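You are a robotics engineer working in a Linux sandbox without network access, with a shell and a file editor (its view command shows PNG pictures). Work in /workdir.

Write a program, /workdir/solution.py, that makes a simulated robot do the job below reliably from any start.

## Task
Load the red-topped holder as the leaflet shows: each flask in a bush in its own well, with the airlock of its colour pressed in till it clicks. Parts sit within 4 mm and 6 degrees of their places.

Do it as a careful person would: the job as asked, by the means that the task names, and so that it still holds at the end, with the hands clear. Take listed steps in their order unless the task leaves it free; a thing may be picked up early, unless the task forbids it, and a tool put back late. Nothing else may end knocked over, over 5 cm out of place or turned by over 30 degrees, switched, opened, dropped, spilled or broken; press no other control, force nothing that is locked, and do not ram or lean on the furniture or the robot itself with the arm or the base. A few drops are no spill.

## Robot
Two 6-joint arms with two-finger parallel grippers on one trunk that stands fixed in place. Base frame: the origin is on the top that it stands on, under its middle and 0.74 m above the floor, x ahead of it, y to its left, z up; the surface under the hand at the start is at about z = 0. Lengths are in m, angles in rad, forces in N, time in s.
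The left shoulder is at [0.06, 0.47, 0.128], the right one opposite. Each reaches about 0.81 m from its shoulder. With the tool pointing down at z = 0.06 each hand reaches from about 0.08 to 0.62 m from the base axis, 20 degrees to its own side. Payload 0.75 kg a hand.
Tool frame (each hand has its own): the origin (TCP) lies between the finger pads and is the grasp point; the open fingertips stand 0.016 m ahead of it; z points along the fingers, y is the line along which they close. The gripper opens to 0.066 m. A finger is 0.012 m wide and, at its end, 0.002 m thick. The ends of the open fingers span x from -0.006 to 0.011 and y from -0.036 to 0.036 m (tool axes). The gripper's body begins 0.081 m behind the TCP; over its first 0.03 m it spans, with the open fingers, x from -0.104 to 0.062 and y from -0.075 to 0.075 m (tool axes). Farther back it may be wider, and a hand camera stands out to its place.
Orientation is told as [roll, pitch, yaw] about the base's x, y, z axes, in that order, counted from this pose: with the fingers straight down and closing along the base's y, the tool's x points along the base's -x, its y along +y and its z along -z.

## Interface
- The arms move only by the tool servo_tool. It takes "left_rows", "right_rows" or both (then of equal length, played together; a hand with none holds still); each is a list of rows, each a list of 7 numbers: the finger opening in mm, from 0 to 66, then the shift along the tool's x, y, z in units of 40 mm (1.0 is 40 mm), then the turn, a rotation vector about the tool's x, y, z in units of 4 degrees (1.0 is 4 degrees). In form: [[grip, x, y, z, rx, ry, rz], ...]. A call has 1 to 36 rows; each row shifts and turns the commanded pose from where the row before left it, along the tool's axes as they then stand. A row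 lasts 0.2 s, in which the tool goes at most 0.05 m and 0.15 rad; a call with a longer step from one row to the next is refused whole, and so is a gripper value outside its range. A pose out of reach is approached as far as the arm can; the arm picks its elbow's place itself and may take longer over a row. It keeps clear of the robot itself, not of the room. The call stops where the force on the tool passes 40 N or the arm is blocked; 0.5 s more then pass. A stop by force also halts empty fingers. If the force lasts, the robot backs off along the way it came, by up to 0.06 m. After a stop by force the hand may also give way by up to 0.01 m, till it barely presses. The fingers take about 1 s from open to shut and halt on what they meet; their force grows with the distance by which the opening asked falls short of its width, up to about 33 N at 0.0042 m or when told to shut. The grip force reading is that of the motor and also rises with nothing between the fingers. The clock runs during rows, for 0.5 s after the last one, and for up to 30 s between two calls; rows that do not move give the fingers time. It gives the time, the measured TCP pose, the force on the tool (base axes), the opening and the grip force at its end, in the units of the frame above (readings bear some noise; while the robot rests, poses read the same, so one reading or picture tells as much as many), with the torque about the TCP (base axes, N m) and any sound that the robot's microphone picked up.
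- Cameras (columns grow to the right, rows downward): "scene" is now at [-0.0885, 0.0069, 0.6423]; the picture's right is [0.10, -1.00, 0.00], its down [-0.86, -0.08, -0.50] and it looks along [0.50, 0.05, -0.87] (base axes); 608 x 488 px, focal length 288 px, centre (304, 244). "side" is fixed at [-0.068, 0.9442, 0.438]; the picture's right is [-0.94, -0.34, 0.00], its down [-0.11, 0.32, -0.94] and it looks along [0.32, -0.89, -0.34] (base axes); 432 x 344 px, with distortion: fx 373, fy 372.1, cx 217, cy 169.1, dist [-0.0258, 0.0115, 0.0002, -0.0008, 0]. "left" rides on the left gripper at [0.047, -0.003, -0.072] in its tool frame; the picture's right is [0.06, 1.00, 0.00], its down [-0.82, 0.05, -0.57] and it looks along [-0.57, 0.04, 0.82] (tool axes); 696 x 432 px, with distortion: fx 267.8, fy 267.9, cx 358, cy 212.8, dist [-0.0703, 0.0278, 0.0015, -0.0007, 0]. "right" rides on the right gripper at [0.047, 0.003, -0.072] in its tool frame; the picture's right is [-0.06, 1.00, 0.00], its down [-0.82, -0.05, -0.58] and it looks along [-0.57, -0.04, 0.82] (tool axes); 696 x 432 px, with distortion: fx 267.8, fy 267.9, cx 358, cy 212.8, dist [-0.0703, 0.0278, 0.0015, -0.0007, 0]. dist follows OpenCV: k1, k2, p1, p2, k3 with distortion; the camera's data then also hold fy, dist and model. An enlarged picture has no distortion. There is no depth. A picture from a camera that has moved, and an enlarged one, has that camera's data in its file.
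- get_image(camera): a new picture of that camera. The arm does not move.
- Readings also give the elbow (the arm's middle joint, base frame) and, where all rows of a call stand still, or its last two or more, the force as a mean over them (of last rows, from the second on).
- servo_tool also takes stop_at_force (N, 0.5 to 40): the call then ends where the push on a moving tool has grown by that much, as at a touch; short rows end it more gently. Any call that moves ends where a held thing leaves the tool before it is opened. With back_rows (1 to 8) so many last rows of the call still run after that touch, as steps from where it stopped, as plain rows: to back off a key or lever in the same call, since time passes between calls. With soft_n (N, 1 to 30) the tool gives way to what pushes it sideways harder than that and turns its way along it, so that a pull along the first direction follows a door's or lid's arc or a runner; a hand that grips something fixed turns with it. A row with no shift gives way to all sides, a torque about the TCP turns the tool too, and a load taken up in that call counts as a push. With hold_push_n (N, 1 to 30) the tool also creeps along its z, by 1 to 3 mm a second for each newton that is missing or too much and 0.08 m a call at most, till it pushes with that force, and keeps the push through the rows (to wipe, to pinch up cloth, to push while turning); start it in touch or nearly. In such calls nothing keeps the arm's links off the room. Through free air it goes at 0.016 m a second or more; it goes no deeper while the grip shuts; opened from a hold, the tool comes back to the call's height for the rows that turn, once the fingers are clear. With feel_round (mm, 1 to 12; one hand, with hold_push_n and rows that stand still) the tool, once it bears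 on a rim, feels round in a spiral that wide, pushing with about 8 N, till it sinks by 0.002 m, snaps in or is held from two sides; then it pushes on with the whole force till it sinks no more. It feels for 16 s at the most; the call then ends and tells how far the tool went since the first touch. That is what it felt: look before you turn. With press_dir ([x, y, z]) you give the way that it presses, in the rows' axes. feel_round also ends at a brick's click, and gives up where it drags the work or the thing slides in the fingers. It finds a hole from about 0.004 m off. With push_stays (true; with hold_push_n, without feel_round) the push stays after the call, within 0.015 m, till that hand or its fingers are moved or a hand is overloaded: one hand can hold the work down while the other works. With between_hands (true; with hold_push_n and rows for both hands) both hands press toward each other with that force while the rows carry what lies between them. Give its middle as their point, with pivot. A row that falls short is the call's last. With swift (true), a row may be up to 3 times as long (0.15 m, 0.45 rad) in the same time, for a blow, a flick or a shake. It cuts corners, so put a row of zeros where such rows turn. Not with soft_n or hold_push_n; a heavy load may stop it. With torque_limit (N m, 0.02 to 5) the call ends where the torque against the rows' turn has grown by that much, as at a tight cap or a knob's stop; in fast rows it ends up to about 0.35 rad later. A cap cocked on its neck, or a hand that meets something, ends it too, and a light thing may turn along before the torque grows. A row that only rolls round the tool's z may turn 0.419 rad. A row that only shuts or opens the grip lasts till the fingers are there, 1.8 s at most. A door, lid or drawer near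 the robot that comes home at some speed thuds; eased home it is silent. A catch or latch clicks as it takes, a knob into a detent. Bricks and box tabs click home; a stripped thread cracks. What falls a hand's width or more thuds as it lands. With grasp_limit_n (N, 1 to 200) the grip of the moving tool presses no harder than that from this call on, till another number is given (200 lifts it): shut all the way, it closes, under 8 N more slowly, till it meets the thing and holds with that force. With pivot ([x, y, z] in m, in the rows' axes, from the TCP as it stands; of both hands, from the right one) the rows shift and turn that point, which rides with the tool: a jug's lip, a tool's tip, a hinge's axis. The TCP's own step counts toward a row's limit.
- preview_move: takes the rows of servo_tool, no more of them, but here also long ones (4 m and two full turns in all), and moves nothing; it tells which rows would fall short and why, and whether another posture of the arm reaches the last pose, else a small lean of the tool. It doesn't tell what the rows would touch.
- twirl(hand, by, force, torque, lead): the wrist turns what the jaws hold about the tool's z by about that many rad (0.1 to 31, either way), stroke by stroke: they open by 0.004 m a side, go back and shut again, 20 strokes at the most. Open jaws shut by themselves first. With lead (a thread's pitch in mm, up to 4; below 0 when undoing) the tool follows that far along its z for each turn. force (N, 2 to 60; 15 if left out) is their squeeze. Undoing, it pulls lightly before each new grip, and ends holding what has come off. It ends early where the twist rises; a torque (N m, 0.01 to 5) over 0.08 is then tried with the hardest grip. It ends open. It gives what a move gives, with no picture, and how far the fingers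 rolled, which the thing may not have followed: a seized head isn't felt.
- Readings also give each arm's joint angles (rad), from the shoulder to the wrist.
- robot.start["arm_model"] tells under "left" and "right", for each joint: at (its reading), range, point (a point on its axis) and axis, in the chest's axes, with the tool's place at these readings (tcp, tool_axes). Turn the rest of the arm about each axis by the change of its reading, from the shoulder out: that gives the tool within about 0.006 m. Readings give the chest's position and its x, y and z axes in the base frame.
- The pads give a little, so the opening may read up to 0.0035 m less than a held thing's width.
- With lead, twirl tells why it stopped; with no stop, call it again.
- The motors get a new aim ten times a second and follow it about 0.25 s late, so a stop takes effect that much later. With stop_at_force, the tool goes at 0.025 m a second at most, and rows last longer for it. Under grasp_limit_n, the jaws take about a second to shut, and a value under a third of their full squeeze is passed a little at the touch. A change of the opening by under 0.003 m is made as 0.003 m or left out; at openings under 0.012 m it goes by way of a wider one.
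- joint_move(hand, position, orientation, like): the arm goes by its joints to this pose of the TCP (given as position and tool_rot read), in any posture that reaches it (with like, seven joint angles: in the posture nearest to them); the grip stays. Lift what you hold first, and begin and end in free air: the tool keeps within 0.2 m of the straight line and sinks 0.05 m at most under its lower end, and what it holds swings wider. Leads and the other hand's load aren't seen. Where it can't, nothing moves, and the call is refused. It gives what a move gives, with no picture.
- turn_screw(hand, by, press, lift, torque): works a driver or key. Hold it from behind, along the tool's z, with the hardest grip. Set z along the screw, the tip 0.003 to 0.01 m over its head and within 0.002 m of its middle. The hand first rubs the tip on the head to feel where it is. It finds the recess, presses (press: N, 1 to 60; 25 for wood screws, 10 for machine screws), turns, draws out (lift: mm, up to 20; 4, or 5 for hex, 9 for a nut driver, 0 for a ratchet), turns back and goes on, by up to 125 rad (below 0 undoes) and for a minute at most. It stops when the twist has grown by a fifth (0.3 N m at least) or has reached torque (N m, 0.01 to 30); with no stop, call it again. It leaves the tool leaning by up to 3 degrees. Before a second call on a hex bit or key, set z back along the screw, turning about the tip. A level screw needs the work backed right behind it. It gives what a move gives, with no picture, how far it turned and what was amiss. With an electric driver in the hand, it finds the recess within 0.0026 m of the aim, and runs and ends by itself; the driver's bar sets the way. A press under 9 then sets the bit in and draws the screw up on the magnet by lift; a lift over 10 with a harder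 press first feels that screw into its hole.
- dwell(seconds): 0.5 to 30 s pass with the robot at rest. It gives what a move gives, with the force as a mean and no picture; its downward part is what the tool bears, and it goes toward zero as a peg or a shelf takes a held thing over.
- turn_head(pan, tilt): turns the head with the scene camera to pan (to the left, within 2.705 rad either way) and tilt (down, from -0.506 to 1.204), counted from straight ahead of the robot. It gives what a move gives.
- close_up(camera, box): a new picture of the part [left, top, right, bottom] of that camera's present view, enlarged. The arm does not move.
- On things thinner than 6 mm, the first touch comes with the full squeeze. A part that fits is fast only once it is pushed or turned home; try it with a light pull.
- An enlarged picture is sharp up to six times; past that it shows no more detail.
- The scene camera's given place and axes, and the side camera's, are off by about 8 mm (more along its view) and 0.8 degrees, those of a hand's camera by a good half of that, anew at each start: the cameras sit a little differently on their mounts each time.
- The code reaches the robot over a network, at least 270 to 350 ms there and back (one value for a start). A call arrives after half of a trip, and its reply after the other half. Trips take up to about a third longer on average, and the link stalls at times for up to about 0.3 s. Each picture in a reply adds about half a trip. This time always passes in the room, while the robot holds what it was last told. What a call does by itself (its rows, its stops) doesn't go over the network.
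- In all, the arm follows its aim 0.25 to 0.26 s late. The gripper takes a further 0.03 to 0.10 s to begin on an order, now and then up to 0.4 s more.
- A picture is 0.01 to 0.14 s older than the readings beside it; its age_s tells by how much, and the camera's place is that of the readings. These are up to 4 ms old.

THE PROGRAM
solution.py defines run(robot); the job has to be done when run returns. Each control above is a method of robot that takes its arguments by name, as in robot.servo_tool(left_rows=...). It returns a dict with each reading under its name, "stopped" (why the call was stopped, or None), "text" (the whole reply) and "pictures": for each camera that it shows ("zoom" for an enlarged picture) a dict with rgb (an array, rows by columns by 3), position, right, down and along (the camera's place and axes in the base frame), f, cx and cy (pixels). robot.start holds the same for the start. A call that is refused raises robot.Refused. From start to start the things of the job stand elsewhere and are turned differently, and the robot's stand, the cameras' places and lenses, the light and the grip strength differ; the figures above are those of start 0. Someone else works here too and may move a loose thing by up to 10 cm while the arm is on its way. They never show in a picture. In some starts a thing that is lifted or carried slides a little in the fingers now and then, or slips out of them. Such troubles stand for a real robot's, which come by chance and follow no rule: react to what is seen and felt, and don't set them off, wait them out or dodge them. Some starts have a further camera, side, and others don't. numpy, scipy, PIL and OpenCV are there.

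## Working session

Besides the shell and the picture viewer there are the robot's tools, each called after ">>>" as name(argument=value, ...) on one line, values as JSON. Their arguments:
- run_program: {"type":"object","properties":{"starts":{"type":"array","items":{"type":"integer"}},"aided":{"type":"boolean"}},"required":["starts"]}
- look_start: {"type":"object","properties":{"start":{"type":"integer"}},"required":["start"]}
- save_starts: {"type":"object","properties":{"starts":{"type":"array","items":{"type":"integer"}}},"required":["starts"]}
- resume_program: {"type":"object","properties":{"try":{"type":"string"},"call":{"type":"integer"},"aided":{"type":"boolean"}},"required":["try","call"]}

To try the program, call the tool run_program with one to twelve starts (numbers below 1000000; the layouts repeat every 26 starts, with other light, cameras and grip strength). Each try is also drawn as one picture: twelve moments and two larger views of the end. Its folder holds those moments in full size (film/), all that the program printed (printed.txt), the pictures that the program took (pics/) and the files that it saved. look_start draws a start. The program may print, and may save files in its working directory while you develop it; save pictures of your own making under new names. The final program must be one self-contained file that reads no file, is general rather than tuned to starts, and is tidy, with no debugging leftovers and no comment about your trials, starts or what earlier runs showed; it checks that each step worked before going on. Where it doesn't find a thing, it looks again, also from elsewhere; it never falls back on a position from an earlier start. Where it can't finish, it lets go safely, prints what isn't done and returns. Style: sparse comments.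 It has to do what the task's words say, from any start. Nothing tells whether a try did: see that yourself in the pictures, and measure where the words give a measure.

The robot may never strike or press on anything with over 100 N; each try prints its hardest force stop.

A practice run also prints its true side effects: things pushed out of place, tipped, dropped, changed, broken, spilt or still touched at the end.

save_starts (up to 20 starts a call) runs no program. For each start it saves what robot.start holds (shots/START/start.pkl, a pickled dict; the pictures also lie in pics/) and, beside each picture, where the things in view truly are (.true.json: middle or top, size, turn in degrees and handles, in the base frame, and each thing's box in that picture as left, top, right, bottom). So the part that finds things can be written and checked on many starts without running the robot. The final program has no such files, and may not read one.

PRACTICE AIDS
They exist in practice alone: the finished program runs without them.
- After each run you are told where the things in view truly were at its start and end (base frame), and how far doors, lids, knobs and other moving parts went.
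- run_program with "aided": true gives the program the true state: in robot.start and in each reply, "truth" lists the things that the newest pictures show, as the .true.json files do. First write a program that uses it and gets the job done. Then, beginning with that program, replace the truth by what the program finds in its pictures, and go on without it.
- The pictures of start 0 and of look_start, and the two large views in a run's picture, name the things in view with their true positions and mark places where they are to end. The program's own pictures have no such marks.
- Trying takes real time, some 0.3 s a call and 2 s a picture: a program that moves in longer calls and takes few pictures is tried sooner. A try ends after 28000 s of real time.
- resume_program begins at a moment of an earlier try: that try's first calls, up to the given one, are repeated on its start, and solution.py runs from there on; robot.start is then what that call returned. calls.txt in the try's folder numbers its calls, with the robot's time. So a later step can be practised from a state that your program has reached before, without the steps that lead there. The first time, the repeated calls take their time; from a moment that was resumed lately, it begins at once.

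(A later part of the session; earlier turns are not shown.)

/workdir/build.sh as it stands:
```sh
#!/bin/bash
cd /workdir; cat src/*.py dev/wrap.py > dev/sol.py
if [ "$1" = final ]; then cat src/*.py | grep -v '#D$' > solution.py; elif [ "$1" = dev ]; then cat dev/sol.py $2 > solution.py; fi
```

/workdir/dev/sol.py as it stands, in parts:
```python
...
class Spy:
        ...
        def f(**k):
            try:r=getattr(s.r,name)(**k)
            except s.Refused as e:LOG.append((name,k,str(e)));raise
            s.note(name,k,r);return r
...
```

View /workdir/tmp/v.png

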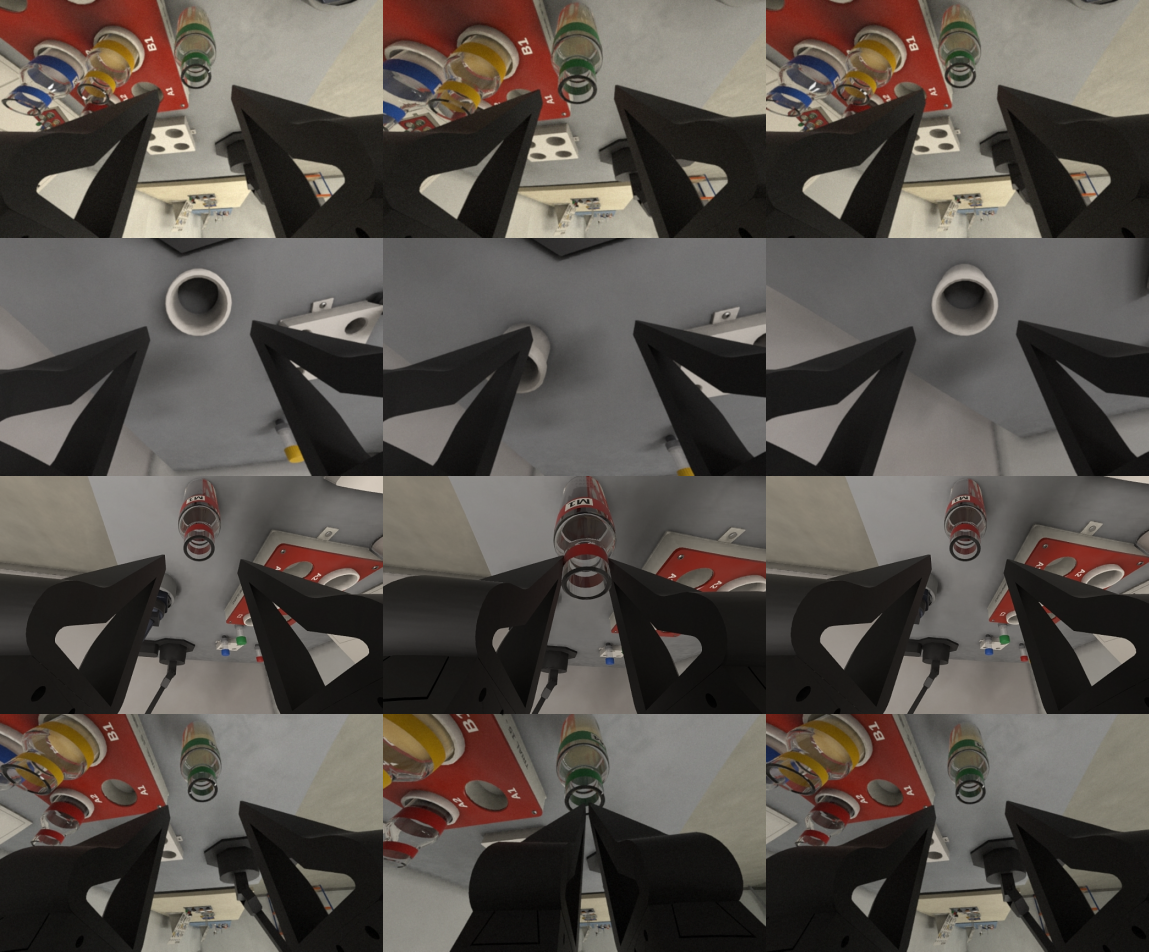

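>>> run_program(starts=[435,439,440,441,417,420,428,430,436,437,438,434])

```text
start 435: the program ran to its end; ended at 656 s after 407 calls; force stops 0; side effects: none; picture: runs/019_start435/film.png
truly, at the start (base frame, m): well bush middle [0.157, 0.204, 0.025], turned 9.0 degrees; red banded flask middle [0.116, 0.298, 0.064], turned -78.0 degrees; well bush middle [0.14, -0.036, 0.025], turned -8.0 degrees; yellow banded flask middle [0.25, 0.581, 0.064], turned -8.0 degrees; well bush middle [0.366, -0.044, 0.025], turned 170.0 degrees; blue banded flask middle [0.443, 0.19, 0.064], turned 3.0 degrees; well bush middle [0.145, -0.251, 0.025], turned -57.0 degrees; green banded flask middle [0.423, 0.376, 0.064], turned -60.0 degrees; red topped airlock middle [0.184, -0.36, 0.04], turned -130.0 degrees; yellow topped airlock middle [0.443, -0.11, 0.04], turned -82.0 degrees; blue topped airlock middle [0.225, -0.156, 0.04], turned -118.0 degrees; green topped airlock middle [0.275, -0.037, 0.04], turned -17.0 degrees; leaflet middle [0.602, 0.208, 0.133], turned -94.0 degrees
truly, at the end (base frame, m): well bush middle [0.351, 0.234, 0.033], turned 11.0 degrees; red banded flask middle [0.351, 0.234, 0.07], turned -42.0 degrees; well bush middle [0.265, 0.15, 0.033], turned 16.0 degrees; yellow banded flask middle [0.265, 0.15, 0.07], turned -91.0 degrees; well bush middle [0.351, 0.15, 0.033], turned 180.0 degrees; blue banded flask middle [0.351, 0.15, 0.07], turned -8.0 degrees; well bush middle [0.267, 0.065, 0.033], turned -56.0 degrees; green banded flask middle [0.266, 0.064, 0.07], turned -107.0 degrees; red topped airlock middle [0.351, 0.234, 0.16], turned -36.0 degrees; yellow topped airlock middle [0.265, 0.15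, 0.16], turned -34.0 degrees; blue topped airlock middle [0.351, 0.15, 0.16], turned -94.0 degrees; green topped airlock middle [0.266, 0.064, 0.16], turned -29.0 degrees
The leaflet says: red in A2, yellow in B1, blue in B2, green in C1
Trying again: the bush is not where it was seen.
The holder is loaded.

start 439: the program ran to its end; ended at 578 s after 366 calls; force stops 0; side effects: none; picture: runs/019_start439/film.png
truly, at the start (base frame, m): well bush middle [0.121, -0.005, 0.025], turned -152.0 degrees; red banded flask middle [0.407, 0.53, 0.064], turned 0.0 degrees; well bush middle [0.178, -0.34, 0.025], turned -120.0 degrees; yellow banded flask middle [0.062, 0.196, 0.064], turned -87.0 degrees; well bush middle [0.07, -0.16, 0.025], turned 151.0 degrees; blue banded flask middle [0.272, 0.332, 0.064], turned -26.0 degrees; well bush middle [0.322, -0.115, 0.025], turned -56.0 degrees; green banded flask middle [0.455, 0.251, 0.064], turned -96.0 degrees; red topped airlock middle [0.436, -0.097, 0.04], turned -157.0 degrees; yellow topped airlock middle [0.371, -0.369, 0.04], turned -101.0 degrees; blue topped airlock middle [0.168, -0.11, 0.04], turned 45.0 degrees; green topped airlock middle [0.215, -0.034, 0.04], turned 130.0 degrees; leaflet middle [0.611, 0.194, 0.133], turned -92.0 degrees
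truly, at the end (base frame, m): well bush middle [0.352, 0.235, 0.033], turned -105.0 degrees; red banded flask middle [0.352, 0.234, 0.07], turned -49.0 degrees; well bush middle [0.267, 0.065, 0.033], turned -93.0 degrees; yellow banded flask middle [0.266, 0.15, 0.07], turned -63.0 degrees; well bush middle [0.266, 0.15, 0.033], turned -163.0 degrees; blue banded flask middle [0.351, 0.151, 0.07], turned -34.0 degrees; well bush middle [0.351, 0.151, 0.033], turned -44.0 degrees; green banded flask middle [0.267, 0.064, 0.07], turned -132.0 degrees; red topped airlock middle [0.352, 0.234, 0.16], turned -133.0 degrees; yellow topped airlock middle [0.266, 0.15, 0.16], turned -41.0 degrees; blue topped airlock middle [0.351, 0.151, 0.16], turned 78.0 degrees; green topped airlock middle [0.267, 0.064, 0.16], turned 142.0 degrees
The leaflet says: red in A2, yellow in B1, blue in B2, green in C1
The holder is loaded.

start 440: the program ran to its end; ended at 582 s after 368 calls; force stops 0; side effects: none; picture: runs/019_start440/film.png
truly, at the start (base frame, m): well bush middle [0.16, -0.125, 0.025], turned -140.0 degrees; red banded flask middle [0.314, 0.232, 0.064], turned -110.0 degrees; well bush middle [0.149, 0.061, 0.025], turned 11.0 degrees; yellow banded flask middle [0.426, 0.491, 0.064], turned -158.0 degrees; well bush middle [0.33, -0.164, 0.025], turned -122.0 degrees; blue banded flask middle [0.1, 0.216, 0.064], turned -79.0 degrees; well bush middle [0.514, -0.24, 0.025], turned 126.0 degrees; green banded flask middle [0.413, 0.291, 0.064], turned 36.0 degrees; red topped airlock middle [0.232, -0.458, 0.04], turned 111.0 degrees; yellow topped airlock middle [0.132, -0.343, 0.04], turned 49.0 degrees; blue topped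 airlock middle [0.431, -0.443, 0.04], turned -61.0 degrees; green topped airlock middle [0.22, -0.266, 0.04], turned 171.0 degrees; leaflet middle [0.606, 0.159, 0.133], turned -96.0 degrees
truly, at the end (base frame, m): well bush middle [0.351, 0.05, 0.033], turned -117.0 degrees; red banded flask middle [0.35, 0.137, 0.07], turned -110.0 degrees; well bush middle [0.351, 0.136, 0.033], turned 46.0 degrees; yellow banded flask middle [0.266, 0.049, 0.07], turned 129.0 degrees; well bush middle [0.267, -0.035, 0.033], turned -105.0 degrees; blue banded flask middle [0.35, 0.051, 0.07], turned -55.0 degrees; well bush middle [0.266, 0.049, 0.033], turned 174.0 degrees; green banded flask middle [0.267, -0.035, 0.07], turned 0.0 degrees; red topped airlock middle [0.35, 0.137, 0.16], turned -129.0 degrees; yellow topped airlock middle [0.266, 0.049, 0.16], turned -155.0 degrees; blue topped airlock middle [0.35, 0.051, 0.16], turned -1.0 degrees; green topped airlock middle [0.267, -0.035, 0.16], turned -177.0 degrees
The leaflet says: red in A2, yellow in B1, blue in B2, green in C1
The holder is loaded.

start 441: the program ran to its end; ended at 597 s after 379 calls; force stops 0; side effects: none; picture: runs/019_start441/film.png
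truly, at the start (base frame, m): well bush middle [0.144, -0.014, 0.025], turned -165.0 degrees; red banded flask middle [0.441, 0.237, 0.064], turned 164.0 degrees; well bush middle [0.153, -0.165, 0.025], turned 10.0 degrees; yellow banded flask middle [0.336, 0.45, 0.064], turned -67.0 degrees; well bush middle [0.471, -0.125, 0.025], turned 129.0 degrees; blue banded flask middle [0.258, 0.514, 0.064], turned 57.0 degrees; well bush middle [0.452, -0.34, 0.025], turned 89.0 degrees; green banded flask middle [0.276, 0.23, 0.064], turned 106.0 degrees; red topped airlock middle [0.236, -0.445, 0.04], turned -66.0 degrees; yellow topped airlock middle [0.17, -0.374, 0.04], turned 133.0 degrees; blue topped airlock middle [0.294, -0.236, 0.04], turned 45.0 degrees; green topped airlock middle [0.149, -0.094, 0.04], turned 13.0 degrees; leaflet middle [0.636, 0.14, 0.133], turned -91.0 degrees
truly, at the end (base frame, m): well bush middle [0.351, 0.135, 0.033], turned -141.0 degrees; red banded flask middle [0.352, 0.136, 0.07], turned 140.0 degrees; well bush middle [0.266, -0.035, 0.033], turned -2.0 degrees; yellow banded flask middle [0.267, 0.05, 0.07], turned -128.0 degrees; well bush middle [0.351, 0.05, 0.033], turned 153.0 degrees; blue banded flask middle [0.351, 0.05, 0.07], turned -4.0 degrees; well bush middle [0.266, 0.05, 0.033], turned 135.0 degrees; green banded flask middle [0.265, -0.036, 0.07], turned 97.0 degrees; red topped airlock middle [0.352, 0.136, 0.16], turned 48.0 degrees; yellow topped airlock middle [0.267, 0.05, 0.16], turned -46.0 degrees; blue topped airlock middle [0.351, 0.05, 0.16], turned 56.0 degrees; green topped airlock middle [0.265, -0.036, 0.16], turned 2.0 degrees
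The leaflet says: red in A2, yellow in B1, blue in B2, green in C1
Trying again: stopped in row 5 (left hand): the held thing left the tool; the commanded pose is now the measured one.
The holder is loaded.

start 417: the program ran to its end; ended at 605 s after 377 calls; force stops 0; side effects: none; picture: runs/019_start417/film.png
truly, at the start (base frame, m): well bush middle [0.214, -0.19, 0.025], turned 10.0 degrees; red banded flask middle [0.126, -0.081, 0.064], turned 143.0 degrees; well bush middle [0.406, -0.109, 0.025], turned -12.0 degrees; yellow banded flask middle [0.413, 0.289, 0.064], turned 31.0 degrees; well bush middle [0.288, -0.302, 0.025], turned 152.0 degrees; blue banded flask middle [0.073, 0.093, 0.064], turned 128.0 degrees; well bush middle [0.395, -0.274, 0.025], turned 106.0 degrees; green banded flask middle [0.348, 0.414, 0.064], turned 169.0 degrees; red topped airlock middle [0.063, -0.191, 0.04], turned -17.0 degrees; yellow topped airlock middle [0.345, -0.512, 0.04], turned -15.0 degrees; blue topped airlock middle [0.237, -0.544, 0.04], turned -163.0 degrees; green topped airlock middle [0.231, -0.516, 0.015], turned 88.0 degrees; leaflet middle [0.578, 0.002, 0.133], turned -94.0 degrees
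truly, at the end (base frame, m): well bush middle [0.302, 0.0, 0.033], turned 12.0 degrees; red banded flask middle [0.301, 0.087, 0.07], turned 167.0 degrees; well bush middle [0.301, 0.086, 0.033], turned 15.0 degrees; yellow banded flask middle [0.216, 0.001, 0.07], turned -17.0 degrees; well bush middle [0.217, 0.0, 0.033], turned -172.0 degrees; blue banded flask middle [0.303, 0.001, 0.07], turned 152.0 degrees; well bush middle [0.217, -0.085, 0.033], turned 155.0 degrees; green banded flask middle [0.216, -0.086, 0.07], turned 96.0 degrees; red topped airlock middle [0.301, 0.087, 0.16], turned -29.0 degrees; yellow topped airlock middle [0.216, 0.001, 0.16], turned 69.0 degrees; blue topped airlock middle [0.303, 0.001, 0.16], turned -79.0 degrees; green topped airlock middle [0.216, -0.086, 0.16], turned 166.0 degrees
The leaflet says: red in A2, yellow in B1, blue in B2, green in C1
The holder is loaded.

start 420: the program ran to its end; ended at 579 s after 385 calls; force stops 0; side effects: none; picture: runs/019_start420/film.png
truly, at the start (base frame, m): well bush middle [0.172, 0.25, 0.025], turned -166.0 degrees; red banded flask middle [0.422, 0.494, 0.064], turned 145.0 degrees; well bush middle [0.168, -0.125, 0.025], turned 0.0 degrees; yellow banded flask middle [0.364, 0.412, 0.064], turned 87.0 degrees; well bush middle [0.133, 0.115, 0.025], turned -42.0 degrees; blue banded flask middle [0.485, 0.589, 0.064], turned -131.0 degrees; well bush middle [0.427, 0.061, 0.025], turned 117.0 degrees; green banded flask middle [0.19, 0.541, 0.065], turned -148.0 degrees; red topped airlock middle [0.265, 0.167, 0.046], turned -58.0 degrees; yellow topped airlock middle [0.081, -0.171, 0.04], turned 80.0 degrees; blue topped airlock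 middle [0.214, -0.318, 0.04], turned 21.0 degrees; green topped airlock middle [0.352, 0.075, 0.04], turned 174.0 degrees; leaflet middle [0.597, 0.309, 0.133], turned -93.0 degrees
truly, at the end (base frame, m): well bush middle [0.352, 0.336, 0.033], turned -130.0 degrees; red banded flask middle [0.353, 0.336, 0.07], turned 121.0 degrees; well bush middle [0.351, 0.25, 0.033], turned 45.0 degrees; yellow banded flask middle [0.267, 0.25, 0.07], turned 51.0 degrees; well bush middle [0.266, 0.25, 0.033], turned -16.0 degrees; blue banded flask middle [0.352, 0.25, 0.07], turned -179.0 degrees; well bush middle [0.267, 0.166, 0.033], turned 105.0 degrees; green banded flask middle [0.267, 0.166, 0.07], turned 128.0 degrees; red topped airlock middle [0.353, 0.336, 0.16], turned -16.0 degrees; yellow topped airlock middle [0.267, 0.25, 0.16], turned 128.0 degrees; blue topped airlock middle [0.352, 0.25, 0.16], turned 88.0 degrees; green topped airlock middle [0.267, 0.166, 0.16], turned 162.0 degrees; leaflet middle [0.597, 0.309, 0.133], turned -93.0 degrees
The leaflet says: red in A2, yellow in B1, blue in B2, green in C1
The holder is loaded.

start 428: the program ran to its end; ended at 663 s after 416 calls; force stops 0; side effects: none; picture: runs/019_start428/film.png
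truly, at the start (base frame, m): well bush middle [0.219, -0.282, 0.025], turned -110.0 degrees; red banded flask middle [0.162, -0.111, 0.064], turned -141.0 degrees; well bush middle [0.481, -0.541, 0.025], turned -85.0 degrees; yellow banded flask middle [0.479, 0.137, 0.064], turned -142.0 degrees; well bush middle [0.346, -0.254, 0.025], turned -146.0 degrees; blue banded flask middle [0.124, 0.192, 0.064], turned 77.0 degrees; well bush middle [0.485, -0.419, 0.025], turned 165.0 degrees; green banded flask middle [0.312, 0.381, 0.064], turned -133.0 degrees; red topped airlock middle [0.135, -0.531, 0.056], turned 14.0 degrees; yellow topped airlock middle [0.368, -0.345, 0.04], turned -64.0 degrees; blue topped airlock middle [0.103, -0.327, 0.04], turned -99.0 degrees; green topped airlock middle [0.225, -0.461, 0.04], turned -76.0 degrees; leaflet middle [0.553, -0.139, 0.133], turned -96.0 degrees
truly, at the end (base frame, m): well bush middle [0.266, -0.135, 0.033], turned -104.0 degrees; red banded flask middle [0.35, 0.036, 0.07], turned -117.0 degrees; well bush middle [0.352, -0.052, 0.033], turned -15.0 degrees; yellow banded flask middle [0.265, -0.051, 0.07], turned -178.0 degrees; well bush middle [0.266, -0.051, 0.033], turned -122.0 degrees; blue banded flask middle [0.352, -0.052, 0.07], turned 90.0 degrees; well bush middle [0.351, 0.036, 0.033], turned -143.0 degrees; green banded flask middle [0.265, -0.135, 0.07], turned 134.0 degrees; red topped airlock middle [0.35, 0.036, 0.16], turned -135.0 degrees; yellow topped airlock middle [0.265, -0.051, 0.16], turned -16.0 degrees; blue topped airlock middle [0.352, -0.052, 0.16], turned -132.0 degrees; green topped airlock middle [0.265, -0.135, 0.16], turned -16.0 degrees
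The leaflet says: red in A2, yellow in B1, blue in B2, green in C1
Trying again: the green flask sticks halfway.
The holder is loaded.

start 430: the program ran to its end; ended at 606 s after 389 calls; force stops 0; side effects: none; picture: runs/019_start430/film.png
truly, at the start (base frame, m): well bush middle [0.159, -0.183, 0.025], turned 100.0 degrees; red banded flask middle [0.408, 0.248, 0.064], turned 142.0 degrees; well bush middle [0.179, -0.384, 0.025], turned 88.0 degrees; yellow banded flask middle [0.335, 0.394, 0.064], turned 164.0 degrees; well bush middle [0.452, -0.097, 0.025], turned 94.0 degrees; blue banded flask middle [0.299, 0.185, 0.064], turned -97.0 degrees; well bush middle [0.28, -0.222, 0.025], turned -20.0 degrees; green banded flask middle [0.125, 0.261, 0.064], turned 16.0 degrees; red topped airlock middle [0.264, -0.54, 0.04], turned -172.0 degrees; yellow topped airlock middle [0.409, -0.244, 0.04], turned 48.0 degrees; blue topped airlock middle [0.428, -0.372, 0.015], turned -95.0 degrees; green topped airlock middle [0.247, -0.369, 0.04], turned 149.0 degrees; leaflet middle [0.615, 0.059, 0.133], turned -88.0 degrees
truly, at the end (base frame, m): well bush middle [0.267, 0.0, 0.033], turned 88.0 degrees; red banded flask middle [0.353, 0.086, 0.07], turned 118.0 degrees; well bush middle [0.266, -0.086, 0.033], turned 111.0 degrees; yellow banded flask middle [0.266, -0.001, 0.07], turned 116.0 degrees; well bush middle [0.353, 0.0, 0.033], turned 106.0 degrees; blue banded flask middle [0.353, 0.0, 0.07], turned -109.0 degrees; well bush middle [0.352, 0.086, 0.033], turned -9.0 degrees; green banded flask middle [0.267, -0.086, 0.07], turned 16.0 degrees; red topped airlock middle [0.353, 0.086, 0.16], turned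 -28.0 degrees; yellow topped airlock middle [0.266, -0.001, 0.16], turned 72.0 degrees; blue topped airlock middle [0.353, 0.0, 0.16], turned -72.0 degrees; green topped airlock middle [0.267, -0.086, 0.16], turned -175.0 degrees
The leaflet says: red in A2, yellow in B1, blue in B2, green in C1
The holder is loaded.

start 436: the program ran to its end; ended at 590 s after 367 calls; force stops 0; side effects: none; picture: runs/019_start436/film.png
truly, at the start (base frame, m): well bush middle [0.316, -0.197, 0.025], turned -19.0 degrees; red banded flask middle [0.455, 0.25, 0.064], turned 81.0 degrees; well bush middle [0.357, -0.53, 0.025], turned -43.0 degrees; yellow banded flask middle [0.253, 0.431, 0.064], turned 103.0 degrees; well bush middle [0.296, -0.282, 0.025], turned 94.0 degrees; blue banded flask middle [0.113, 0.037, 0.064], turned 126.0 degrees; well bush middle [0.156, -0.212, 0.025], turned -22.0 degrees; green banded flask middle [0.425, -0.05, 0.064], turned 58.0 degrees; red topped airlock middle [0.358, -0.075, 0.046], turned 39.0 degrees; yellow topped airlock middle [0.518, -0.258, 0.04], turned 85.0 degrees; blue topped airlock middle [0.199, -0.403, 0.04], turned 166.0 degrees; green topped airlock middle [0.418, -0.402, 0.015], turned 97.0 degrees; leaflet middle [0.619, 0.117, 0.133], turned -88.0 degrees
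truly, at the end (base frame, m): well bush middle [0.352, -0.001, 0.033], turned -19.0 degrees; red banded flask middle [0.352, 0.086, 0.07], turned 57.0 degrees; well bush middle [0.352, 0.086, 0.033], turned 30.0 degrees; yellow banded flask middle [0.266, -0.002, 0.07], turned 55.0 degrees; well bush middle [0.267, -0.085, 0.033], turned 119.0 degrees; blue banded flask middle [0.352, -0.002, 0.07], turned 150.0 degrees; well bush middle [0.266, -0.001, 0.033], turned -22.0 degrees; green banded flask middle [0.268, -0.085, 0.07], turned 70.0 degrees; red topped airlock middle [0.352, 0.086, 0.16], turned 15.0 degrees; yellow topped airlock middle [0.266, -0.002, 0.16], turned 133.0 degrees; blue topped airlock middle [0.352, -0.002, 0.16], turned 70.0 degrees; green topped airlock middle [0.268, -0.085, 0.16], turned -175.0 degrees
The leaflet says: red in A2, yellow in B1, blue in B2, green in C1
The holder is loaded.

start 437: the program ran to its end; ended at 719 s after 452 calls; force stops 0; side effects: none; picture: runs/019_start437/film.png
truly, at the start (base frame, m): well bush middle [0.424, -0.216, 0.025], turned -155.0 degrees; red banded flask middle [0.15, 0.128, 0.064], turned -144.0 degrees; well bush middle [0.376, -0.617, 0.025], turned 97.0 degrees; yellow banded flask middle [0.046, 0.241, 0.064], turned 162.0 degrees; well bush middle [0.117, 0.019, 0.025], turned -123.0 degrees; blue banded flask middle [0.326, 0.372, 0.064], turned -157.0 degrees; well bush middle [0.045, -0.309, 0.025], turned 16.0 degrees; green banded flask middle [0.453, 0.107, 0.064], turned 113.0 degrees; red topped airlock middle [0.399, -0.353, 0.04], turned -26.0 degrees; yellow topped airlock middle [0.464, -0.514, 0.04], turned -93.0 degrees; blue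 topped airlock middle [0.251, -0.232, 0.04], turned 39.0 degrees; green topped airlock middle [0.204, -0.453, 0.015], turned 92.0 degrees; leaflet middle [0.657, -0.008, 0.133], turned -90.0 degrees
truly, at the end (base frame, m): well bush middle [0.351, -0.051, 0.033], turned -106.0 degrees; red banded flask middle [0.352, 0.033, 0.07], turned -132.0 degrees; well bush middle [0.267, -0.136, 0.033], turned -175.0 degrees; yellow banded flask middle [0.267, -0.052, 0.07], turned -176.0 degrees; well bush middle [0.352, 0.034, 0.033], turned -101.0 degrees; blue banded flask middle [0.351, -0.052, 0.07], turned 166.0 degrees; well bush middle [0.267, -0.051, 0.033], turned -18.0 degrees; green banded flask middle [0.268, -0.136, 0.07], turned 107.0 degrees; red topped airlock middle [0.352, 0.033, 0.16], turned 10.0 degrees; yellow topped airlock middle [0.267, -0.052, 0.16], turned -21.0 degrees; blue topped airlock middle [0.351, -0.052, 0.16], turned 37.0 degrees; green topped airlock middle [0.268, -0.136, 0.16], turned 114.0 degrees
The leaflet says: red in A2, yellow in B1, blue in B2, green in C1
Trying again: stopped in row 4 (left hand): the held thing left the tool; the commanded pose is now the measured one.
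Trying again: the green airlock cannot be set down there as it is held.
The holder is loaded.

start 438: the program ran to its end; ended at 639 s after 404 calls; force stops 0; side effects: none; picture: runs/019_start438/film.png
truly, at the start (base frame, m): well bush middle [0.423, -0.126, 0.025], turned -90.0 degrees; red banded flask middle [0.266, 0.067, 0.07], turned -97.0 degrees; well bush middle [0.257, -0.118, 0.025], turned 51.0 degrees; yellow banded flask middle [0.415, 0.312, 0.064], turned -46.0 degrees; well bush middle [0.134, -0.027, 0.025], turned 25.0 degrees; blue banded flask middle [0.307, 0.355, 0.05], turned -27.0 degrees; well bush middle [0.407, -0.356, 0.025], turned -82.0 degrees; green banded flask middle [0.167, 0.185, 0.064], turned 129.0 degrees; red topped airlock middle [0.4, -0.032, 0.04], turned -49.0 degrees; yellow topped airlock middle [0.148, -0.323, 0.04], turned -92.0 degrees; blue topped airlock middle [0.07, -0.129, 0.04], turned 107.0 degrees; green topped airlock middle [0.54, -0.263, 0.04], turned 147.0 degrees; leaflet middle [0.607, 0.117, 0.133], turned -97.0 degrees
truly, at the end (base frame, m): well bush middle [0.352, 0.149, 0.033], turned -77.0 degrees; red banded flask middle [0.352, 0.234, 0.07], turned -80.0 degrees; well bush middle [0.266, 0.15, 0.033], turned 63.0 degrees; yellow banded flask middle [0.265, 0.149, 0.07], turned -82.0 degrees; well bush middle [0.352, 0.234, 0.033], turned 46.0 degrees; blue banded flask middle [0.351, 0.149, 0.07], turned -160.0 degrees; well bush middle [0.267, 0.065, 0.033], turned -34.0 degrees; green banded flask middle [0.266, 0.065, 0.07], turned 129.0 degrees; red topped airlock middle [0.352, 0.234, 0.16], turned -25.0 degrees; yellow topped airlock middle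 [0.265, 0.149, 0.16], turned -44.0 degrees; blue topped airlock middle [0.351, 0.149, 0.16], turned 155.0 degrees; green topped airlock middle [0.266, 0.065, 0.16], turned -165.0 degrees
The leaflet says: red in A2, yellow in B1, blue in B2, green in C1
Trying again: stopped in row 4 (left hand): the held thing left the tool; the commanded pose is now the measured one.
The holder is loaded.

start 434: the program ran to its end; ended at 727 s after 446 calls; force stops 0; side effects: none; picture: runs/019_start434/film.png
truly, at the start (base frame, m): well bush middle [0.187, -0.129, 0.025], turned 161.0 degrees; red banded flask middle [0.445, 0.467, 0.064], turned -51.0 degrees; well bush middle [0.067, -0.161, 0.025], turned -13.0 degrees; yellow banded flask middle [0.435, 0.126, 0.064], turned 146.0 degrees; well bush middle [0.089, -0.338, 0.025], turned -55.0 degrees; blue banded flask middle [0.122, 0.154, 0.064], turned 97.0 degrees; well bush middle [0.434, -0.289, 0.025], turned -50.0 degrees; green banded flask middle [0.432, 0.21, 0.064], turned 156.0 degrees; red topped airlock middle [0.513, -0.394, 0.04], turned -9.0 degrees; yellow topped airlock middle [0.512, -0.259, 0.04], turned -90.0 degrees; blue topped airlock middle [0.281, -0.196, 0.04], turned 98.0 degrees; green topped airlock middle [0.103, -0.273, 0.04], turned 1.0 degrees; leaflet middle [0.596, 0.041, 0.133], turned -91.0 degrees
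truly, at the end (base frame, m): well bush middle [0.352, 0.135, 0.033], turned -170.0 degrees; red banded flask middle [0.351, 0.135, 0.07], turned -94.0 degrees; well bush middle [0.266, 0.05, 0.033], turned -39.0 degrees; yellow banded flask middle [0.267, 0.05, 0.07], turned 125.0 degrees; well bush middle [0.266, -0.034, 0.033], turned -46.0 degrees; blue banded flask middle [0.351, 0.049, 0.07], turned 121.0 degrees; well bush middle [0.351, 0.049, 0.033], turned -15.0 degrees; green banded flask middle [0.267, -0.033, 0.07], turned 123.0 degrees; red topped airlock middle [0.327, 0.233, 0.016], turned 105.0 degrees; yellow topped airlock middle [0.267, 0.05, 0.16], turned -40.0 degrees; blue topped airlock middle [0.351, 0.049, 0.16], turned 110.0 degrees; green topped airlock middle [0.267, -0.033, 0.16], turned -11.0 degrees
The leaflet says: red in A2, yellow in B1, blue in B2, green in C1
No click was heard from the red airlock, which stands -32 mm over its seat.
Stopped, as the next part is not in sight or cannot be reached. Not done: airlock for red.
```

```bash
cd /workdir; cat > dev/seq.py <<'E'
import sys,glob,cv2,numpy as np
d=sys.argv[1]
C=[l.split() for l in open(f'runs/{d}/calls.txt')]
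F=sorted((f for f in glob.glob(f'runs/{d}/pics/*.png') if '/000_' not in f),key=lambda f:int(f.split('/')[-1].split('_')[0]))
G=[[]];pic={}
for c in C:
    if c[3] in('get_image','close_up') and F:pic[c[0]]=F.pop(0)
    G[-1].append(c)
    if c[3]=='joint_move':G.append([])
if len(sys.argv)==2:
    for k,g in enumerate(G):
        if g and k>3:print(k,g[0][0],g[0][1],''.join({'servo_tool':'s','get_image':'G'}.get(c[3],'') for c in g))
else:
    I=[cv2.putText(cv2.resize(cv2.imread(pic[c[0]])[:330,140:580],None,fx=.8,fy=.8,interpolation=cv2.INTER_AREA),c[0],(5,20),0,.6,(0,255,255),2) for k in sys.argv[2:] for c in G[int(k)] if c[3]=='get_image']
    while len(I)%4:I.append(I[0]*0)
    cv2.imwrite('tmp/v.png',np.vstack([np.hstack(I[i:i+4]) for i in range(0,len(I),4)]))
E
python dev/seq.py 019_start434 | tail -9; python dev/seq.py 019_start428 | sed -n 8,11p
```

```text
10 186 325.4 sGsGsssGsGssssssssss
11 213 367.2 sGsGsssGsGssssssss
12 238 407.0 sGsGsssGsGssssssssss
13 265 450.2 sGsGsssGsGsssssssss
14 291 490.2 sGsGsssGsGssssssss
15 316 529.4 sGsGsssGsGssssssss
16 341 567.4 sGsGsssGsGsssssss
17 365 606.2 sGssGsssGsGsGsssssssssGssss
18 399 659.5 
11 214 359.3 sGsGsssGsGsssssGsGssssss
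12 245 412.6 sGsGsssGsGsssssss
13 283 466.3 sGsGsssGsGsssssssss
14 310 505.2 sGsGsssGsGsssssss
```

```bash
cd /workdir; python dev/seq.py 019_start434 17; cp tmp/v.png tmp/a.png; python dev/seq.py 019_start428 11; python -c "
import cv2,numpy as np
cv2.imwrite('tmp/v.png',np.vstack([cv2.imread('tmp/a.png'),cv2.imread('tmp/v.png')]))"; grep -A14 "carry red airlock left" runs/017_start226/printed.txt | cut -c1-170
```

```text
[366 617] === carry red airlock left [  99.6 -120.9    0. ] -> [351.8 134.3 120. ] cost 0.02 0.00 tilt 0.30 [-86.4  40.6  59.7   1.2  63.5  -1.7]
[368 628] spot red airlock 0.89 [ 0.6 -0.9  1.4] 0.00 
[370 630] spot red airlock 0.94 [0.2 0.3 0.5] 0.00 
[371 633] at grasp [-0.1  1.9 -0.4] [-0.6  0.7  0.1]
[373 636] gripped 30.40
[375 638] load red airlock 0.74 [   0.2    0.2    0.4    4.  -104.7   -1.1] 
[375 638] vantage [0. 0. 0.] 60.00 60.00
[377 643] load red airlock 0.89 [ 1.5 -0.3  2.5 -5.7 83.7  1.1] 
[377 643] aim False 0.69 0.52 0.70 [-0.1 -0.4  0.6]
[378 646] over [-0.2 -0.6 18.3] [ 3.5 -3.5  0.8]
[379 648] in [-0.2 -0.2  7.8] [ 3.2 -3.5  1.7]
[379 649]    !! servo_tool None snap
[380 649] press 8 [-1.1  1.2  1.2] 0.24 [ 2.4 -2.4  9.3]
The holder is loaded.
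[391 659] cpu 48.00 wall 1033.52
```

View /workdir/tmp/v.png

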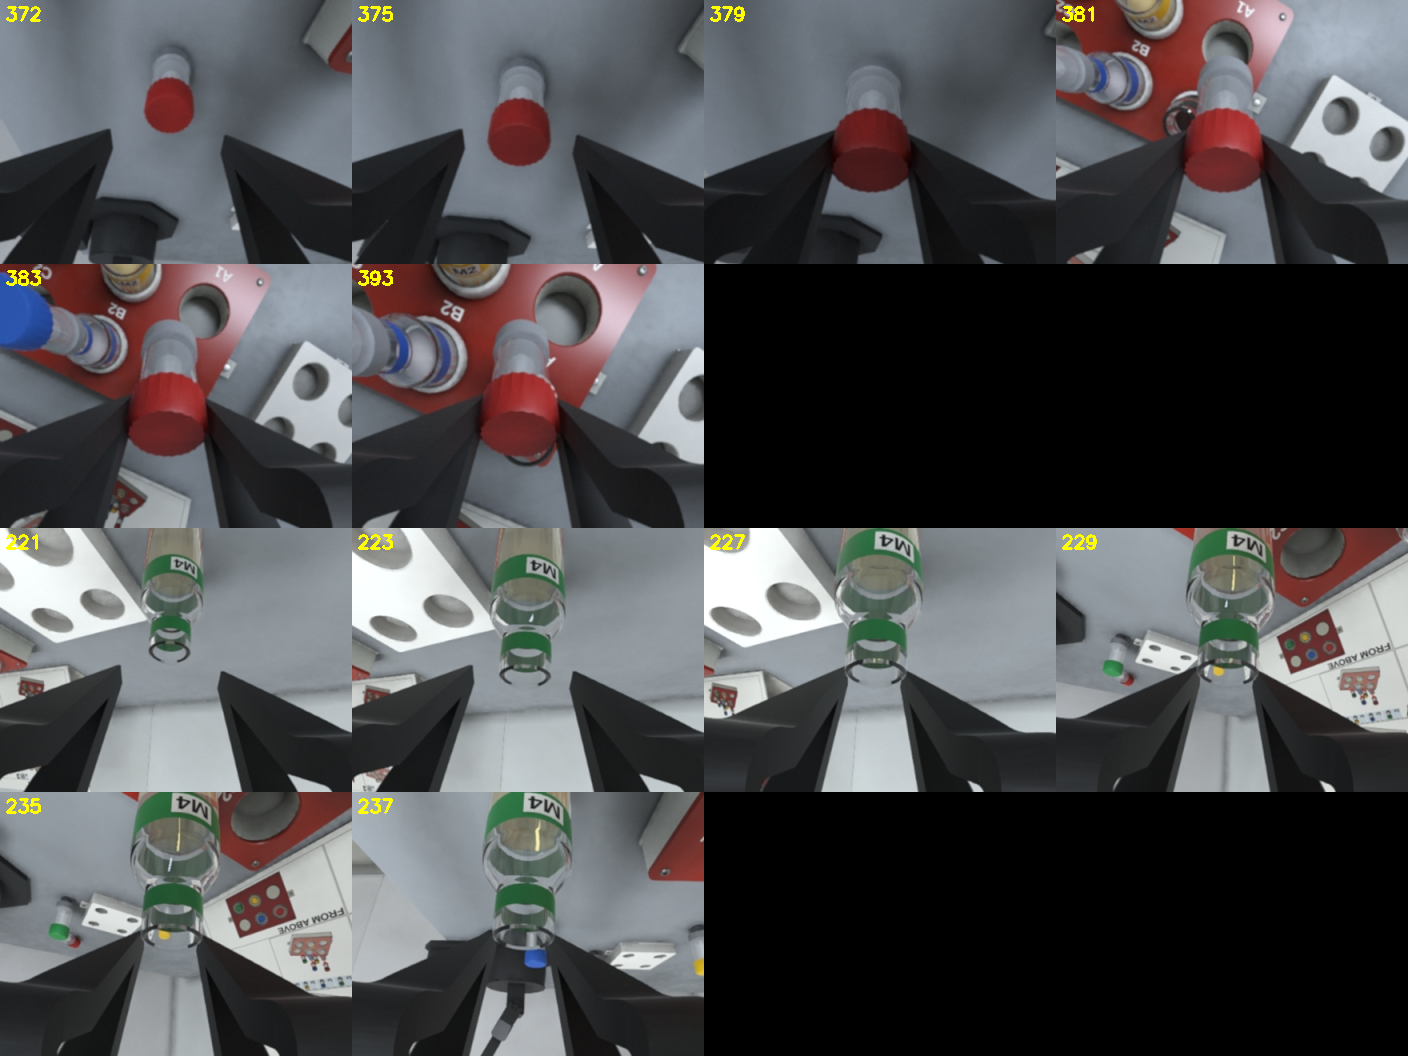

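```bash
cd /workdir; ./build.sh dev
```

```text
(no output)
```

>>> run_program(starts=[434,428], aided=true)

```text
start 434: the program ran to its end; ended at 762 s after 459 calls; force stops 0; side effects: none; picture: runs/020_start434/film.png
truly, at the start (base frame, m): well bush middle [0.187, -0.129, 0.025], turned 161.0 degrees; red banded flask middle [0.445, 0.467, 0.064], turned -51.0 degrees; well bush middle [0.067, -0.161, 0.025], turned -13.0 degrees; yellow banded flask middle [0.435, 0.126, 0.064], turned 146.0 degrees; well bush middle [0.089, -0.338, 0.025], turned -55.0 degrees; blue banded flask middle [0.122, 0.154, 0.064], turned 97.0 degrees; well bush middle [0.434, -0.289, 0.025], turned -50.0 degrees; green banded flask middle [0.432, 0.21, 0.064], turned 156.0 degrees; red topped airlock middle [0.513, -0.394, 0.04], turned -9.0 degrees; yellow topped airlock middle [0.512, -0.259, 0.04], turned -90.0 degrees; blue topped airlock middle [0.281, -0.196, 0.04], turned 98.0 degrees; green topped airlock middle [0.103, -0.273, 0.04], turned 1.0 degrees; leaflet middle [0.596, 0.041, 0.133], turned -91.0 degrees
truly, at the end (base frame, m): well bush middle [0.352, 0.136, 0.033], turned -172.0 degrees; red banded flask middle [0.352, 0.136, 0.07], turned -94.0 degrees; well bush middle [0.267, 0.049, 0.033], turned -41.0 degrees; yellow banded flask middle [0.268, 0.05, 0.07], turned 122.0 degrees; well bush middle [0.267, -0.036, 0.033], turned -67.0 degrees; blue banded flask middle [0.353, 0.05, 0.07], turned 122.0 degrees; well bush middle [0.353, 0.05, 0.033], turned -16.0 degrees; green banded flask middle [0.267, -0.036, 0.07], turned 121.0 degrees; red topped airlock middle [0.352, 0.136, 0.16], turned 47.0 degrees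; yellow topped airlock middle [0.268, 0.05, 0.16], turned -42.0 degrees; blue topped airlock middle [0.353, 0.05, 0.16], turned 111.0 degrees; green topped airlock middle [0.267, -0.036, 0.16], turned -11.0 degrees
........................................................................................................................................................................................................................................................................................................................................................................................................................................................................................................................................................................................................................................................................................................................................................................................................................................................................................................................................................................................................................................................................................................................................................................................................................................................................................................................................................................................................................................................................................................................................................................................................................................................................................................................................................................................................................................................................................................................................................................................................................................................................................................................................................................................................................................................................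...........................................................................................................................................................................................................................................................................................................................

start 428: the program ran to its end; ended at 588 s after 371 calls; force stops 0; side effects: none; picture: runs/020_start428/film.png
truly, at the start (base frame, m): well bush middle [0.219, -0.282, 0.025], turned -110.0 degrees; red banded flask middle [0.162, -0.111, 0.064], turned -141.0 degrees; well bush middle [0.481, -0.541, 0.025], turned -85.0 degrees; yellow banded flask middle [0.479, 0.137, 0.064], turned -142.0 degrees; well bush middle [0.346, -0.254, 0.025], turned -146.0 degrees; blue banded flask middle [0.124, 0.192, 0.064], turned 77.0 degrees; well bush middle [0.485, -0.419, 0.025], turned 165.0 degrees; green banded flask middle [0.312, 0.381, 0.064], turned -133.0 degrees; red topped airlock middle [0.135, -0.531, 0.056], turned 14.0 degrees; yellow topped airlock middle [0.368, -0.345, 0.04], turned -64.0 degrees; blue topped airlock middle [0.103, -0.327, 0.04], turned -99.0 degrees; green topped airlock middle [0.225, -0.461, 0.04], turned -76.0 degrees; leaflet middle [0.553, -0.139, 0.133], turned -96.0 degrees
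truly, at the end (base frame, m): well bush middle [0.266, -0.135, 0.033], turned -102.0 degrees; red banded flask middle [0.352, 0.034, 0.07], turned -116.0 degrees; well bush middle [0.352, -0.051, 0.033], turned -16.0 degrees; yellow banded flask middle [0.267, -0.052, 0.07], turned -178.0 degrees; well bush middle [0.266, -0.051, 0.033], turned -122.0 degrees; blue banded flask middle [0.351, -0.05, 0.07], turned 89.0 degrees; well bush middle [0.352, 0.034, 0.033], turned -140.0 degrees; green banded flask middle [0.265, -0.135, 0.07], turned -169.0 degrees; red topped airlock middle [0.352, 0.034, 0.16], turned -141.0 degrees; yellow topped airlock middle [0.267, -0.052, 0.16], turned -28.0 degrees; blue topped airlock middle [0.351, -0.05, 0.16], turned -135.0 degrees; green topped airlock middle [0.265, -0.135, 0.16], turned -16.0 degrees
....................................................................................................................................................................................................................................................................................................................................................................................................................................................................................................................................................................................................................................................................................................................................................................................................................................................................................................................................................................................................................................................................................................................................................................................................................................................................................................................................................................................................................................................................................................................................................................................................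...............................................................................................................................................................................................................................................................................................................................................................................................................................................................................................................................................................................................................................................................................................................................................................................................................................................................................................................................................................................................
```

```bash
cd /workdir; ./build.sh final; grep -A40 "carry red airlock left" runs/020_start434/printed.txt | grep -v '^\.\.\.' | tr -s ' ' | cut -c1-150; echo; grep -A12 -m1 "carry green flask" runs/020_start428/printed.txt | tr -s ' ' | cut -c1-170
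```

```text
[355 580] === carry red airlock left [ 100.2 -119.2 0. ] -> [351.1 136.3 120. ] cost 0.02 0.00 tilt 0.30 [-86.3 40.4 59.9 1.1 63.4 -1.5]
[357 590] spot red airlock 0.85 [ 0. 0.2 -0.8] 0.00 TRUE-off [-0.8 -0. -1.3] tilt 0
[359 592] spot red airlock 0.90 [ 0.1 -0.4 1. ] 0.00 TRUE-off [-0.7 -0.4 -0.3] tilt 0
[360 595] at grasp [-1.1 0.9 0.8] [-0.5 -1.2 2. ]
[361 597] gripped 30.30
[363 598] load red airlock 0.82 [ 1.7 -0.1 -3.4 9.7 -669.8 0.2] TRUE-off [ 0.2 -15.8 6.5] tilt 1
[363 598] vantage [ 30.2 -17.7 0. ] 46.00 0.00
[365 604] load red airlock 0.86 [-0.2 0.1 0.3 -1.3 -7.4 -0.6] TRUE-off [ -9.1 -12.5 -4.5] tilt 38
[365 604] aim False 0.64 0.41 0.38 [-0.5 1.2 0.2]
[367 606] load red airlock 0.82 [ 0.7 -0.1 -1.9 3.1 1. 1.2] TRUE-off [ -8.6 -13.4 -2.7] tilt 38
[368 609] over [-0. -0.9 20.3] [ 3.3 -4.9 1.1]
[369 610] in [-0.4 -0.3 5.5] [ 3.9 -6.5 2. ]
[370 612] press 8 [-1.1 -0.6 -8.1] 1.08 [ 1.1 -1.6 1.8]
[371 613] press 12 [ -1.2 -1.1 -18.4] 0.96 [ 3.8 -4.6 3.1]
[372 614] press 16 [ 1.5 2.3 -26.3] 0.81 [ 3.3 -0.1 4.3]
[373 616] press 20 [ 4.4 5.3 -32.3] 0.32 [ 3.5 1.4 12.4]
[374 617] press 24 [ 6.3 5.8 -34. ] 0.49 [-2.7 14.5 20.8]
[375 618] press 28 [ 7.8 6.4 -36.6] 0.49 [ 3.1 7.2 18.5]
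[377 620] load red airlock 0.88 [ 2.5 0.2 -1.3 -2.7 31.6 -1.2] TRUE-off [-4.2 -6.8 1. ] tilt 22
No click was heard from the red airlock, which stands -33 mm over its seat.
[380 625] route 31 [1 0] [ 4.5 4.5 68. ]
[388 632] track red airlock 0.28 [0.3 0.1 0. ] TRUE-off [-76.7 -84.6 143.5] tilt 89
[388 632] found red airlock 0.70 [395.8 248.4 16.3] 83.26 TRUE-off [-6.4 -2.1 4.9] tilt 89
[388 632] === carry red airlock left [395.8 248.4 16.3] -> [179.8 334.2 15.5] cost 14.56 1.37 tilt 1.57 [-29. 29.9 87.6 -17.5 63.2 29.9]
[390 647] spot red airlock 0.76 [ 6.9 5.2 -3.3] 83.57 TRUE-off [-1.3 1.4 1.8] tilt 89
[392 649] spot red airlock 0.75 [ 0.3 -1.3 -2.1] 83.16 TRUE-off [-0.7 0.3 -0.5] tilt 89
[393 652] at grasp [ 0.8 -0.4 1.8] [ 1.8 -0.4 2.5]
[394 653] gripped 30.60
[396 656] load red airlock 0.70 [ -1.7 0.4 2.8 -0.1 -33. 8.9] TRUE-off [-0.1 -0.3 -2.1] tilt 89
[398 661] load red airlock 0.69 [ 0.1 0.4 -0.2 0.3 -5.8 -11.4] TRUE-off [ 2.2 -0.6 -2.3] tilt 97
[400 665] down 0 [179.7 333.5 17.7] [-1.5 1.4 18.5]
[411 677] track red airlock 0.31 [-0.8 3.1 -0. ] TRUE-off [ 7.4 -4. 0.5] tilt 89
[411 677] found red airlock 0.79 [172.9 341.1 15.6] 89.57 TRUE-off [0.7 1.2 0.9] tilt 89
[411 677] === carry red airlock left [172.9 341.1 15.6] -> [480. 360. 0.] cost 13.10 2.73 tilt 0.90 [-87.9 11.3 131. 21. 73. 21.5]
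[413 689] spot red airlock 0.87 [-0.1 -2.4 3.7] 87.52 TRUE-off [ 0.5 -1.2 3.5] tilt 89
[415 692] spot red airlock 0.84 [ 0.1 0.2 -0.2] 87.23 TRUE-off [ 0.6 -1. 3.1] tilt 89
[416 694] at grasp [ 0. -0.1 -0. ] [-0.5 -1. 2. ]
[417 696] gripped 30.30
[419 698] load red airlock 0.83 [ 0.1 -0.1 1. 1.4 -6.3 -1.7] TRUE-off [0.5 0.1 1.7] tilt 89
[421 704] load red airlock 0.82 [-0. -0.1 0.1 -1. 0.2 1.2] TRUE-off [1.1 0.3 1.3] tilt 2
[423 708] down 0 [477.9 361.2 1.5] [-4.4 1.2 5.6]
[424 709] down -3 [478. 361. 1.4] [ 1.3 2.4 10.4]
[435 722] track red airlock 0.94 [-3.4 -1.5 0. ] TRUE-off [-2.3 -1.8 -0.5] tilt 0
[435 722] === carry red airlock left [474.7 359.2 0. ] -> [351.2 135.8 120. ] cost 0.04 0.00 tilt 0.30 [-15.4 10.2 109.1 1.6 44.3 -3.1]
[437 730] spot red airlock 0.89 [3.3 1. 0.2] 0.00 TRUE-off [ 0.9 -0.7 -0.3] tilt 0
[439 732] spot red airlock 0.92 [ 0.1 -0. 0.7] 0.00 TRUE-off [ 1.1 -0.8 0.4] tilt 0
[440 735] at grasp [-0.5 0.1 -0.2] [ 0.7 -0.1 1.2]
[441 736] gripped 30.30
[443 738] load red airlock 0.77 [ 0.6 -0. -1.5 -9.4 -6.3 2.6] TRUE-off [ 0.2 -0.1 1.1] tilt 0
[443 738] vantage [0. 0. 0.] 60.00 60.00
[445 742] load red airlock 0.88 [ 0. -0.1 0. -1.3 -0. 0.4] TRUE-off [-1. -0.1 1.1] tilt 0
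[445 742] aim False 0.70 0.66 0.72 [ 0.4 -0.1 0.2]
[446 745] over [-0.3 -0.8 18.7] [ 0.1 -1.1 2.1]
[447 747] in [ 0. -0.3 6.3] [ 1.4 -0.5 1.8]
[447 748] !! servo_tool None snap
[448 748] press 8 [-0.9 0.8 0.8] 0.39 [ 2. -3.6 15.3]
The holder is loaded.
[459 758] cpu 48.47 wall 1107.89

[220 351] === carry green flask left [311.9 380.9 0. ] -> [ 266.1 -135. 6. ] cost 4.55 0.06 tilt 0.62 [-16.4 -34.2 148.3 -8.1 31.8 16.1]
[222 357] spot green flask 0.78 [ 1.5 -0.4 0.9] 0.11 TRUE-off [ 1.6 -0.9 0.9] tilt 0
[224 360] spot green flask 0.73 [ 0.1 -0.1 0.3] 0.16 TRUE-off [ 1.7 -1. 1.2] tilt 0
[225 362] at grasp [-0.3 -0.3 -0.9] [0. 0.3 3.3]
[226 364] gripped 27.00
[228 365] load green flask 0.82 [ -0.3 0.2 -1.1 0. -12.9 0.1] TRUE-off [ 1.3 -1.1 0.8] tilt 1
[228 365] vantage [0. 0. 0.] 50.00 50.00
[230 372] load green flask 0.79 [ 0.4 0. -0.8 0.7 -10.9 -0.1] TRUE-off [ 0.4 -0.3 3.3] tilt 0
[230 372] aim True 0.98 0.98 0.15 [ 0.6 -1.4 1.5]
[232 376] over [ 0.2 -1.2 58.2] [-3.3 9.5 -3.7]
[233 378] in [-0.2 -1.1 43.2] [ 3. -9.9 -0.4]
[234 380] home [-0.9 -1.4 1. ] [ 0.6 -1.4 -0.5]
[245 391] track red airlock 0.72 [ 2.5 -1.4 -0. ] TRUE-off [ 0.3 0.9 -0.5] tilt 4
```

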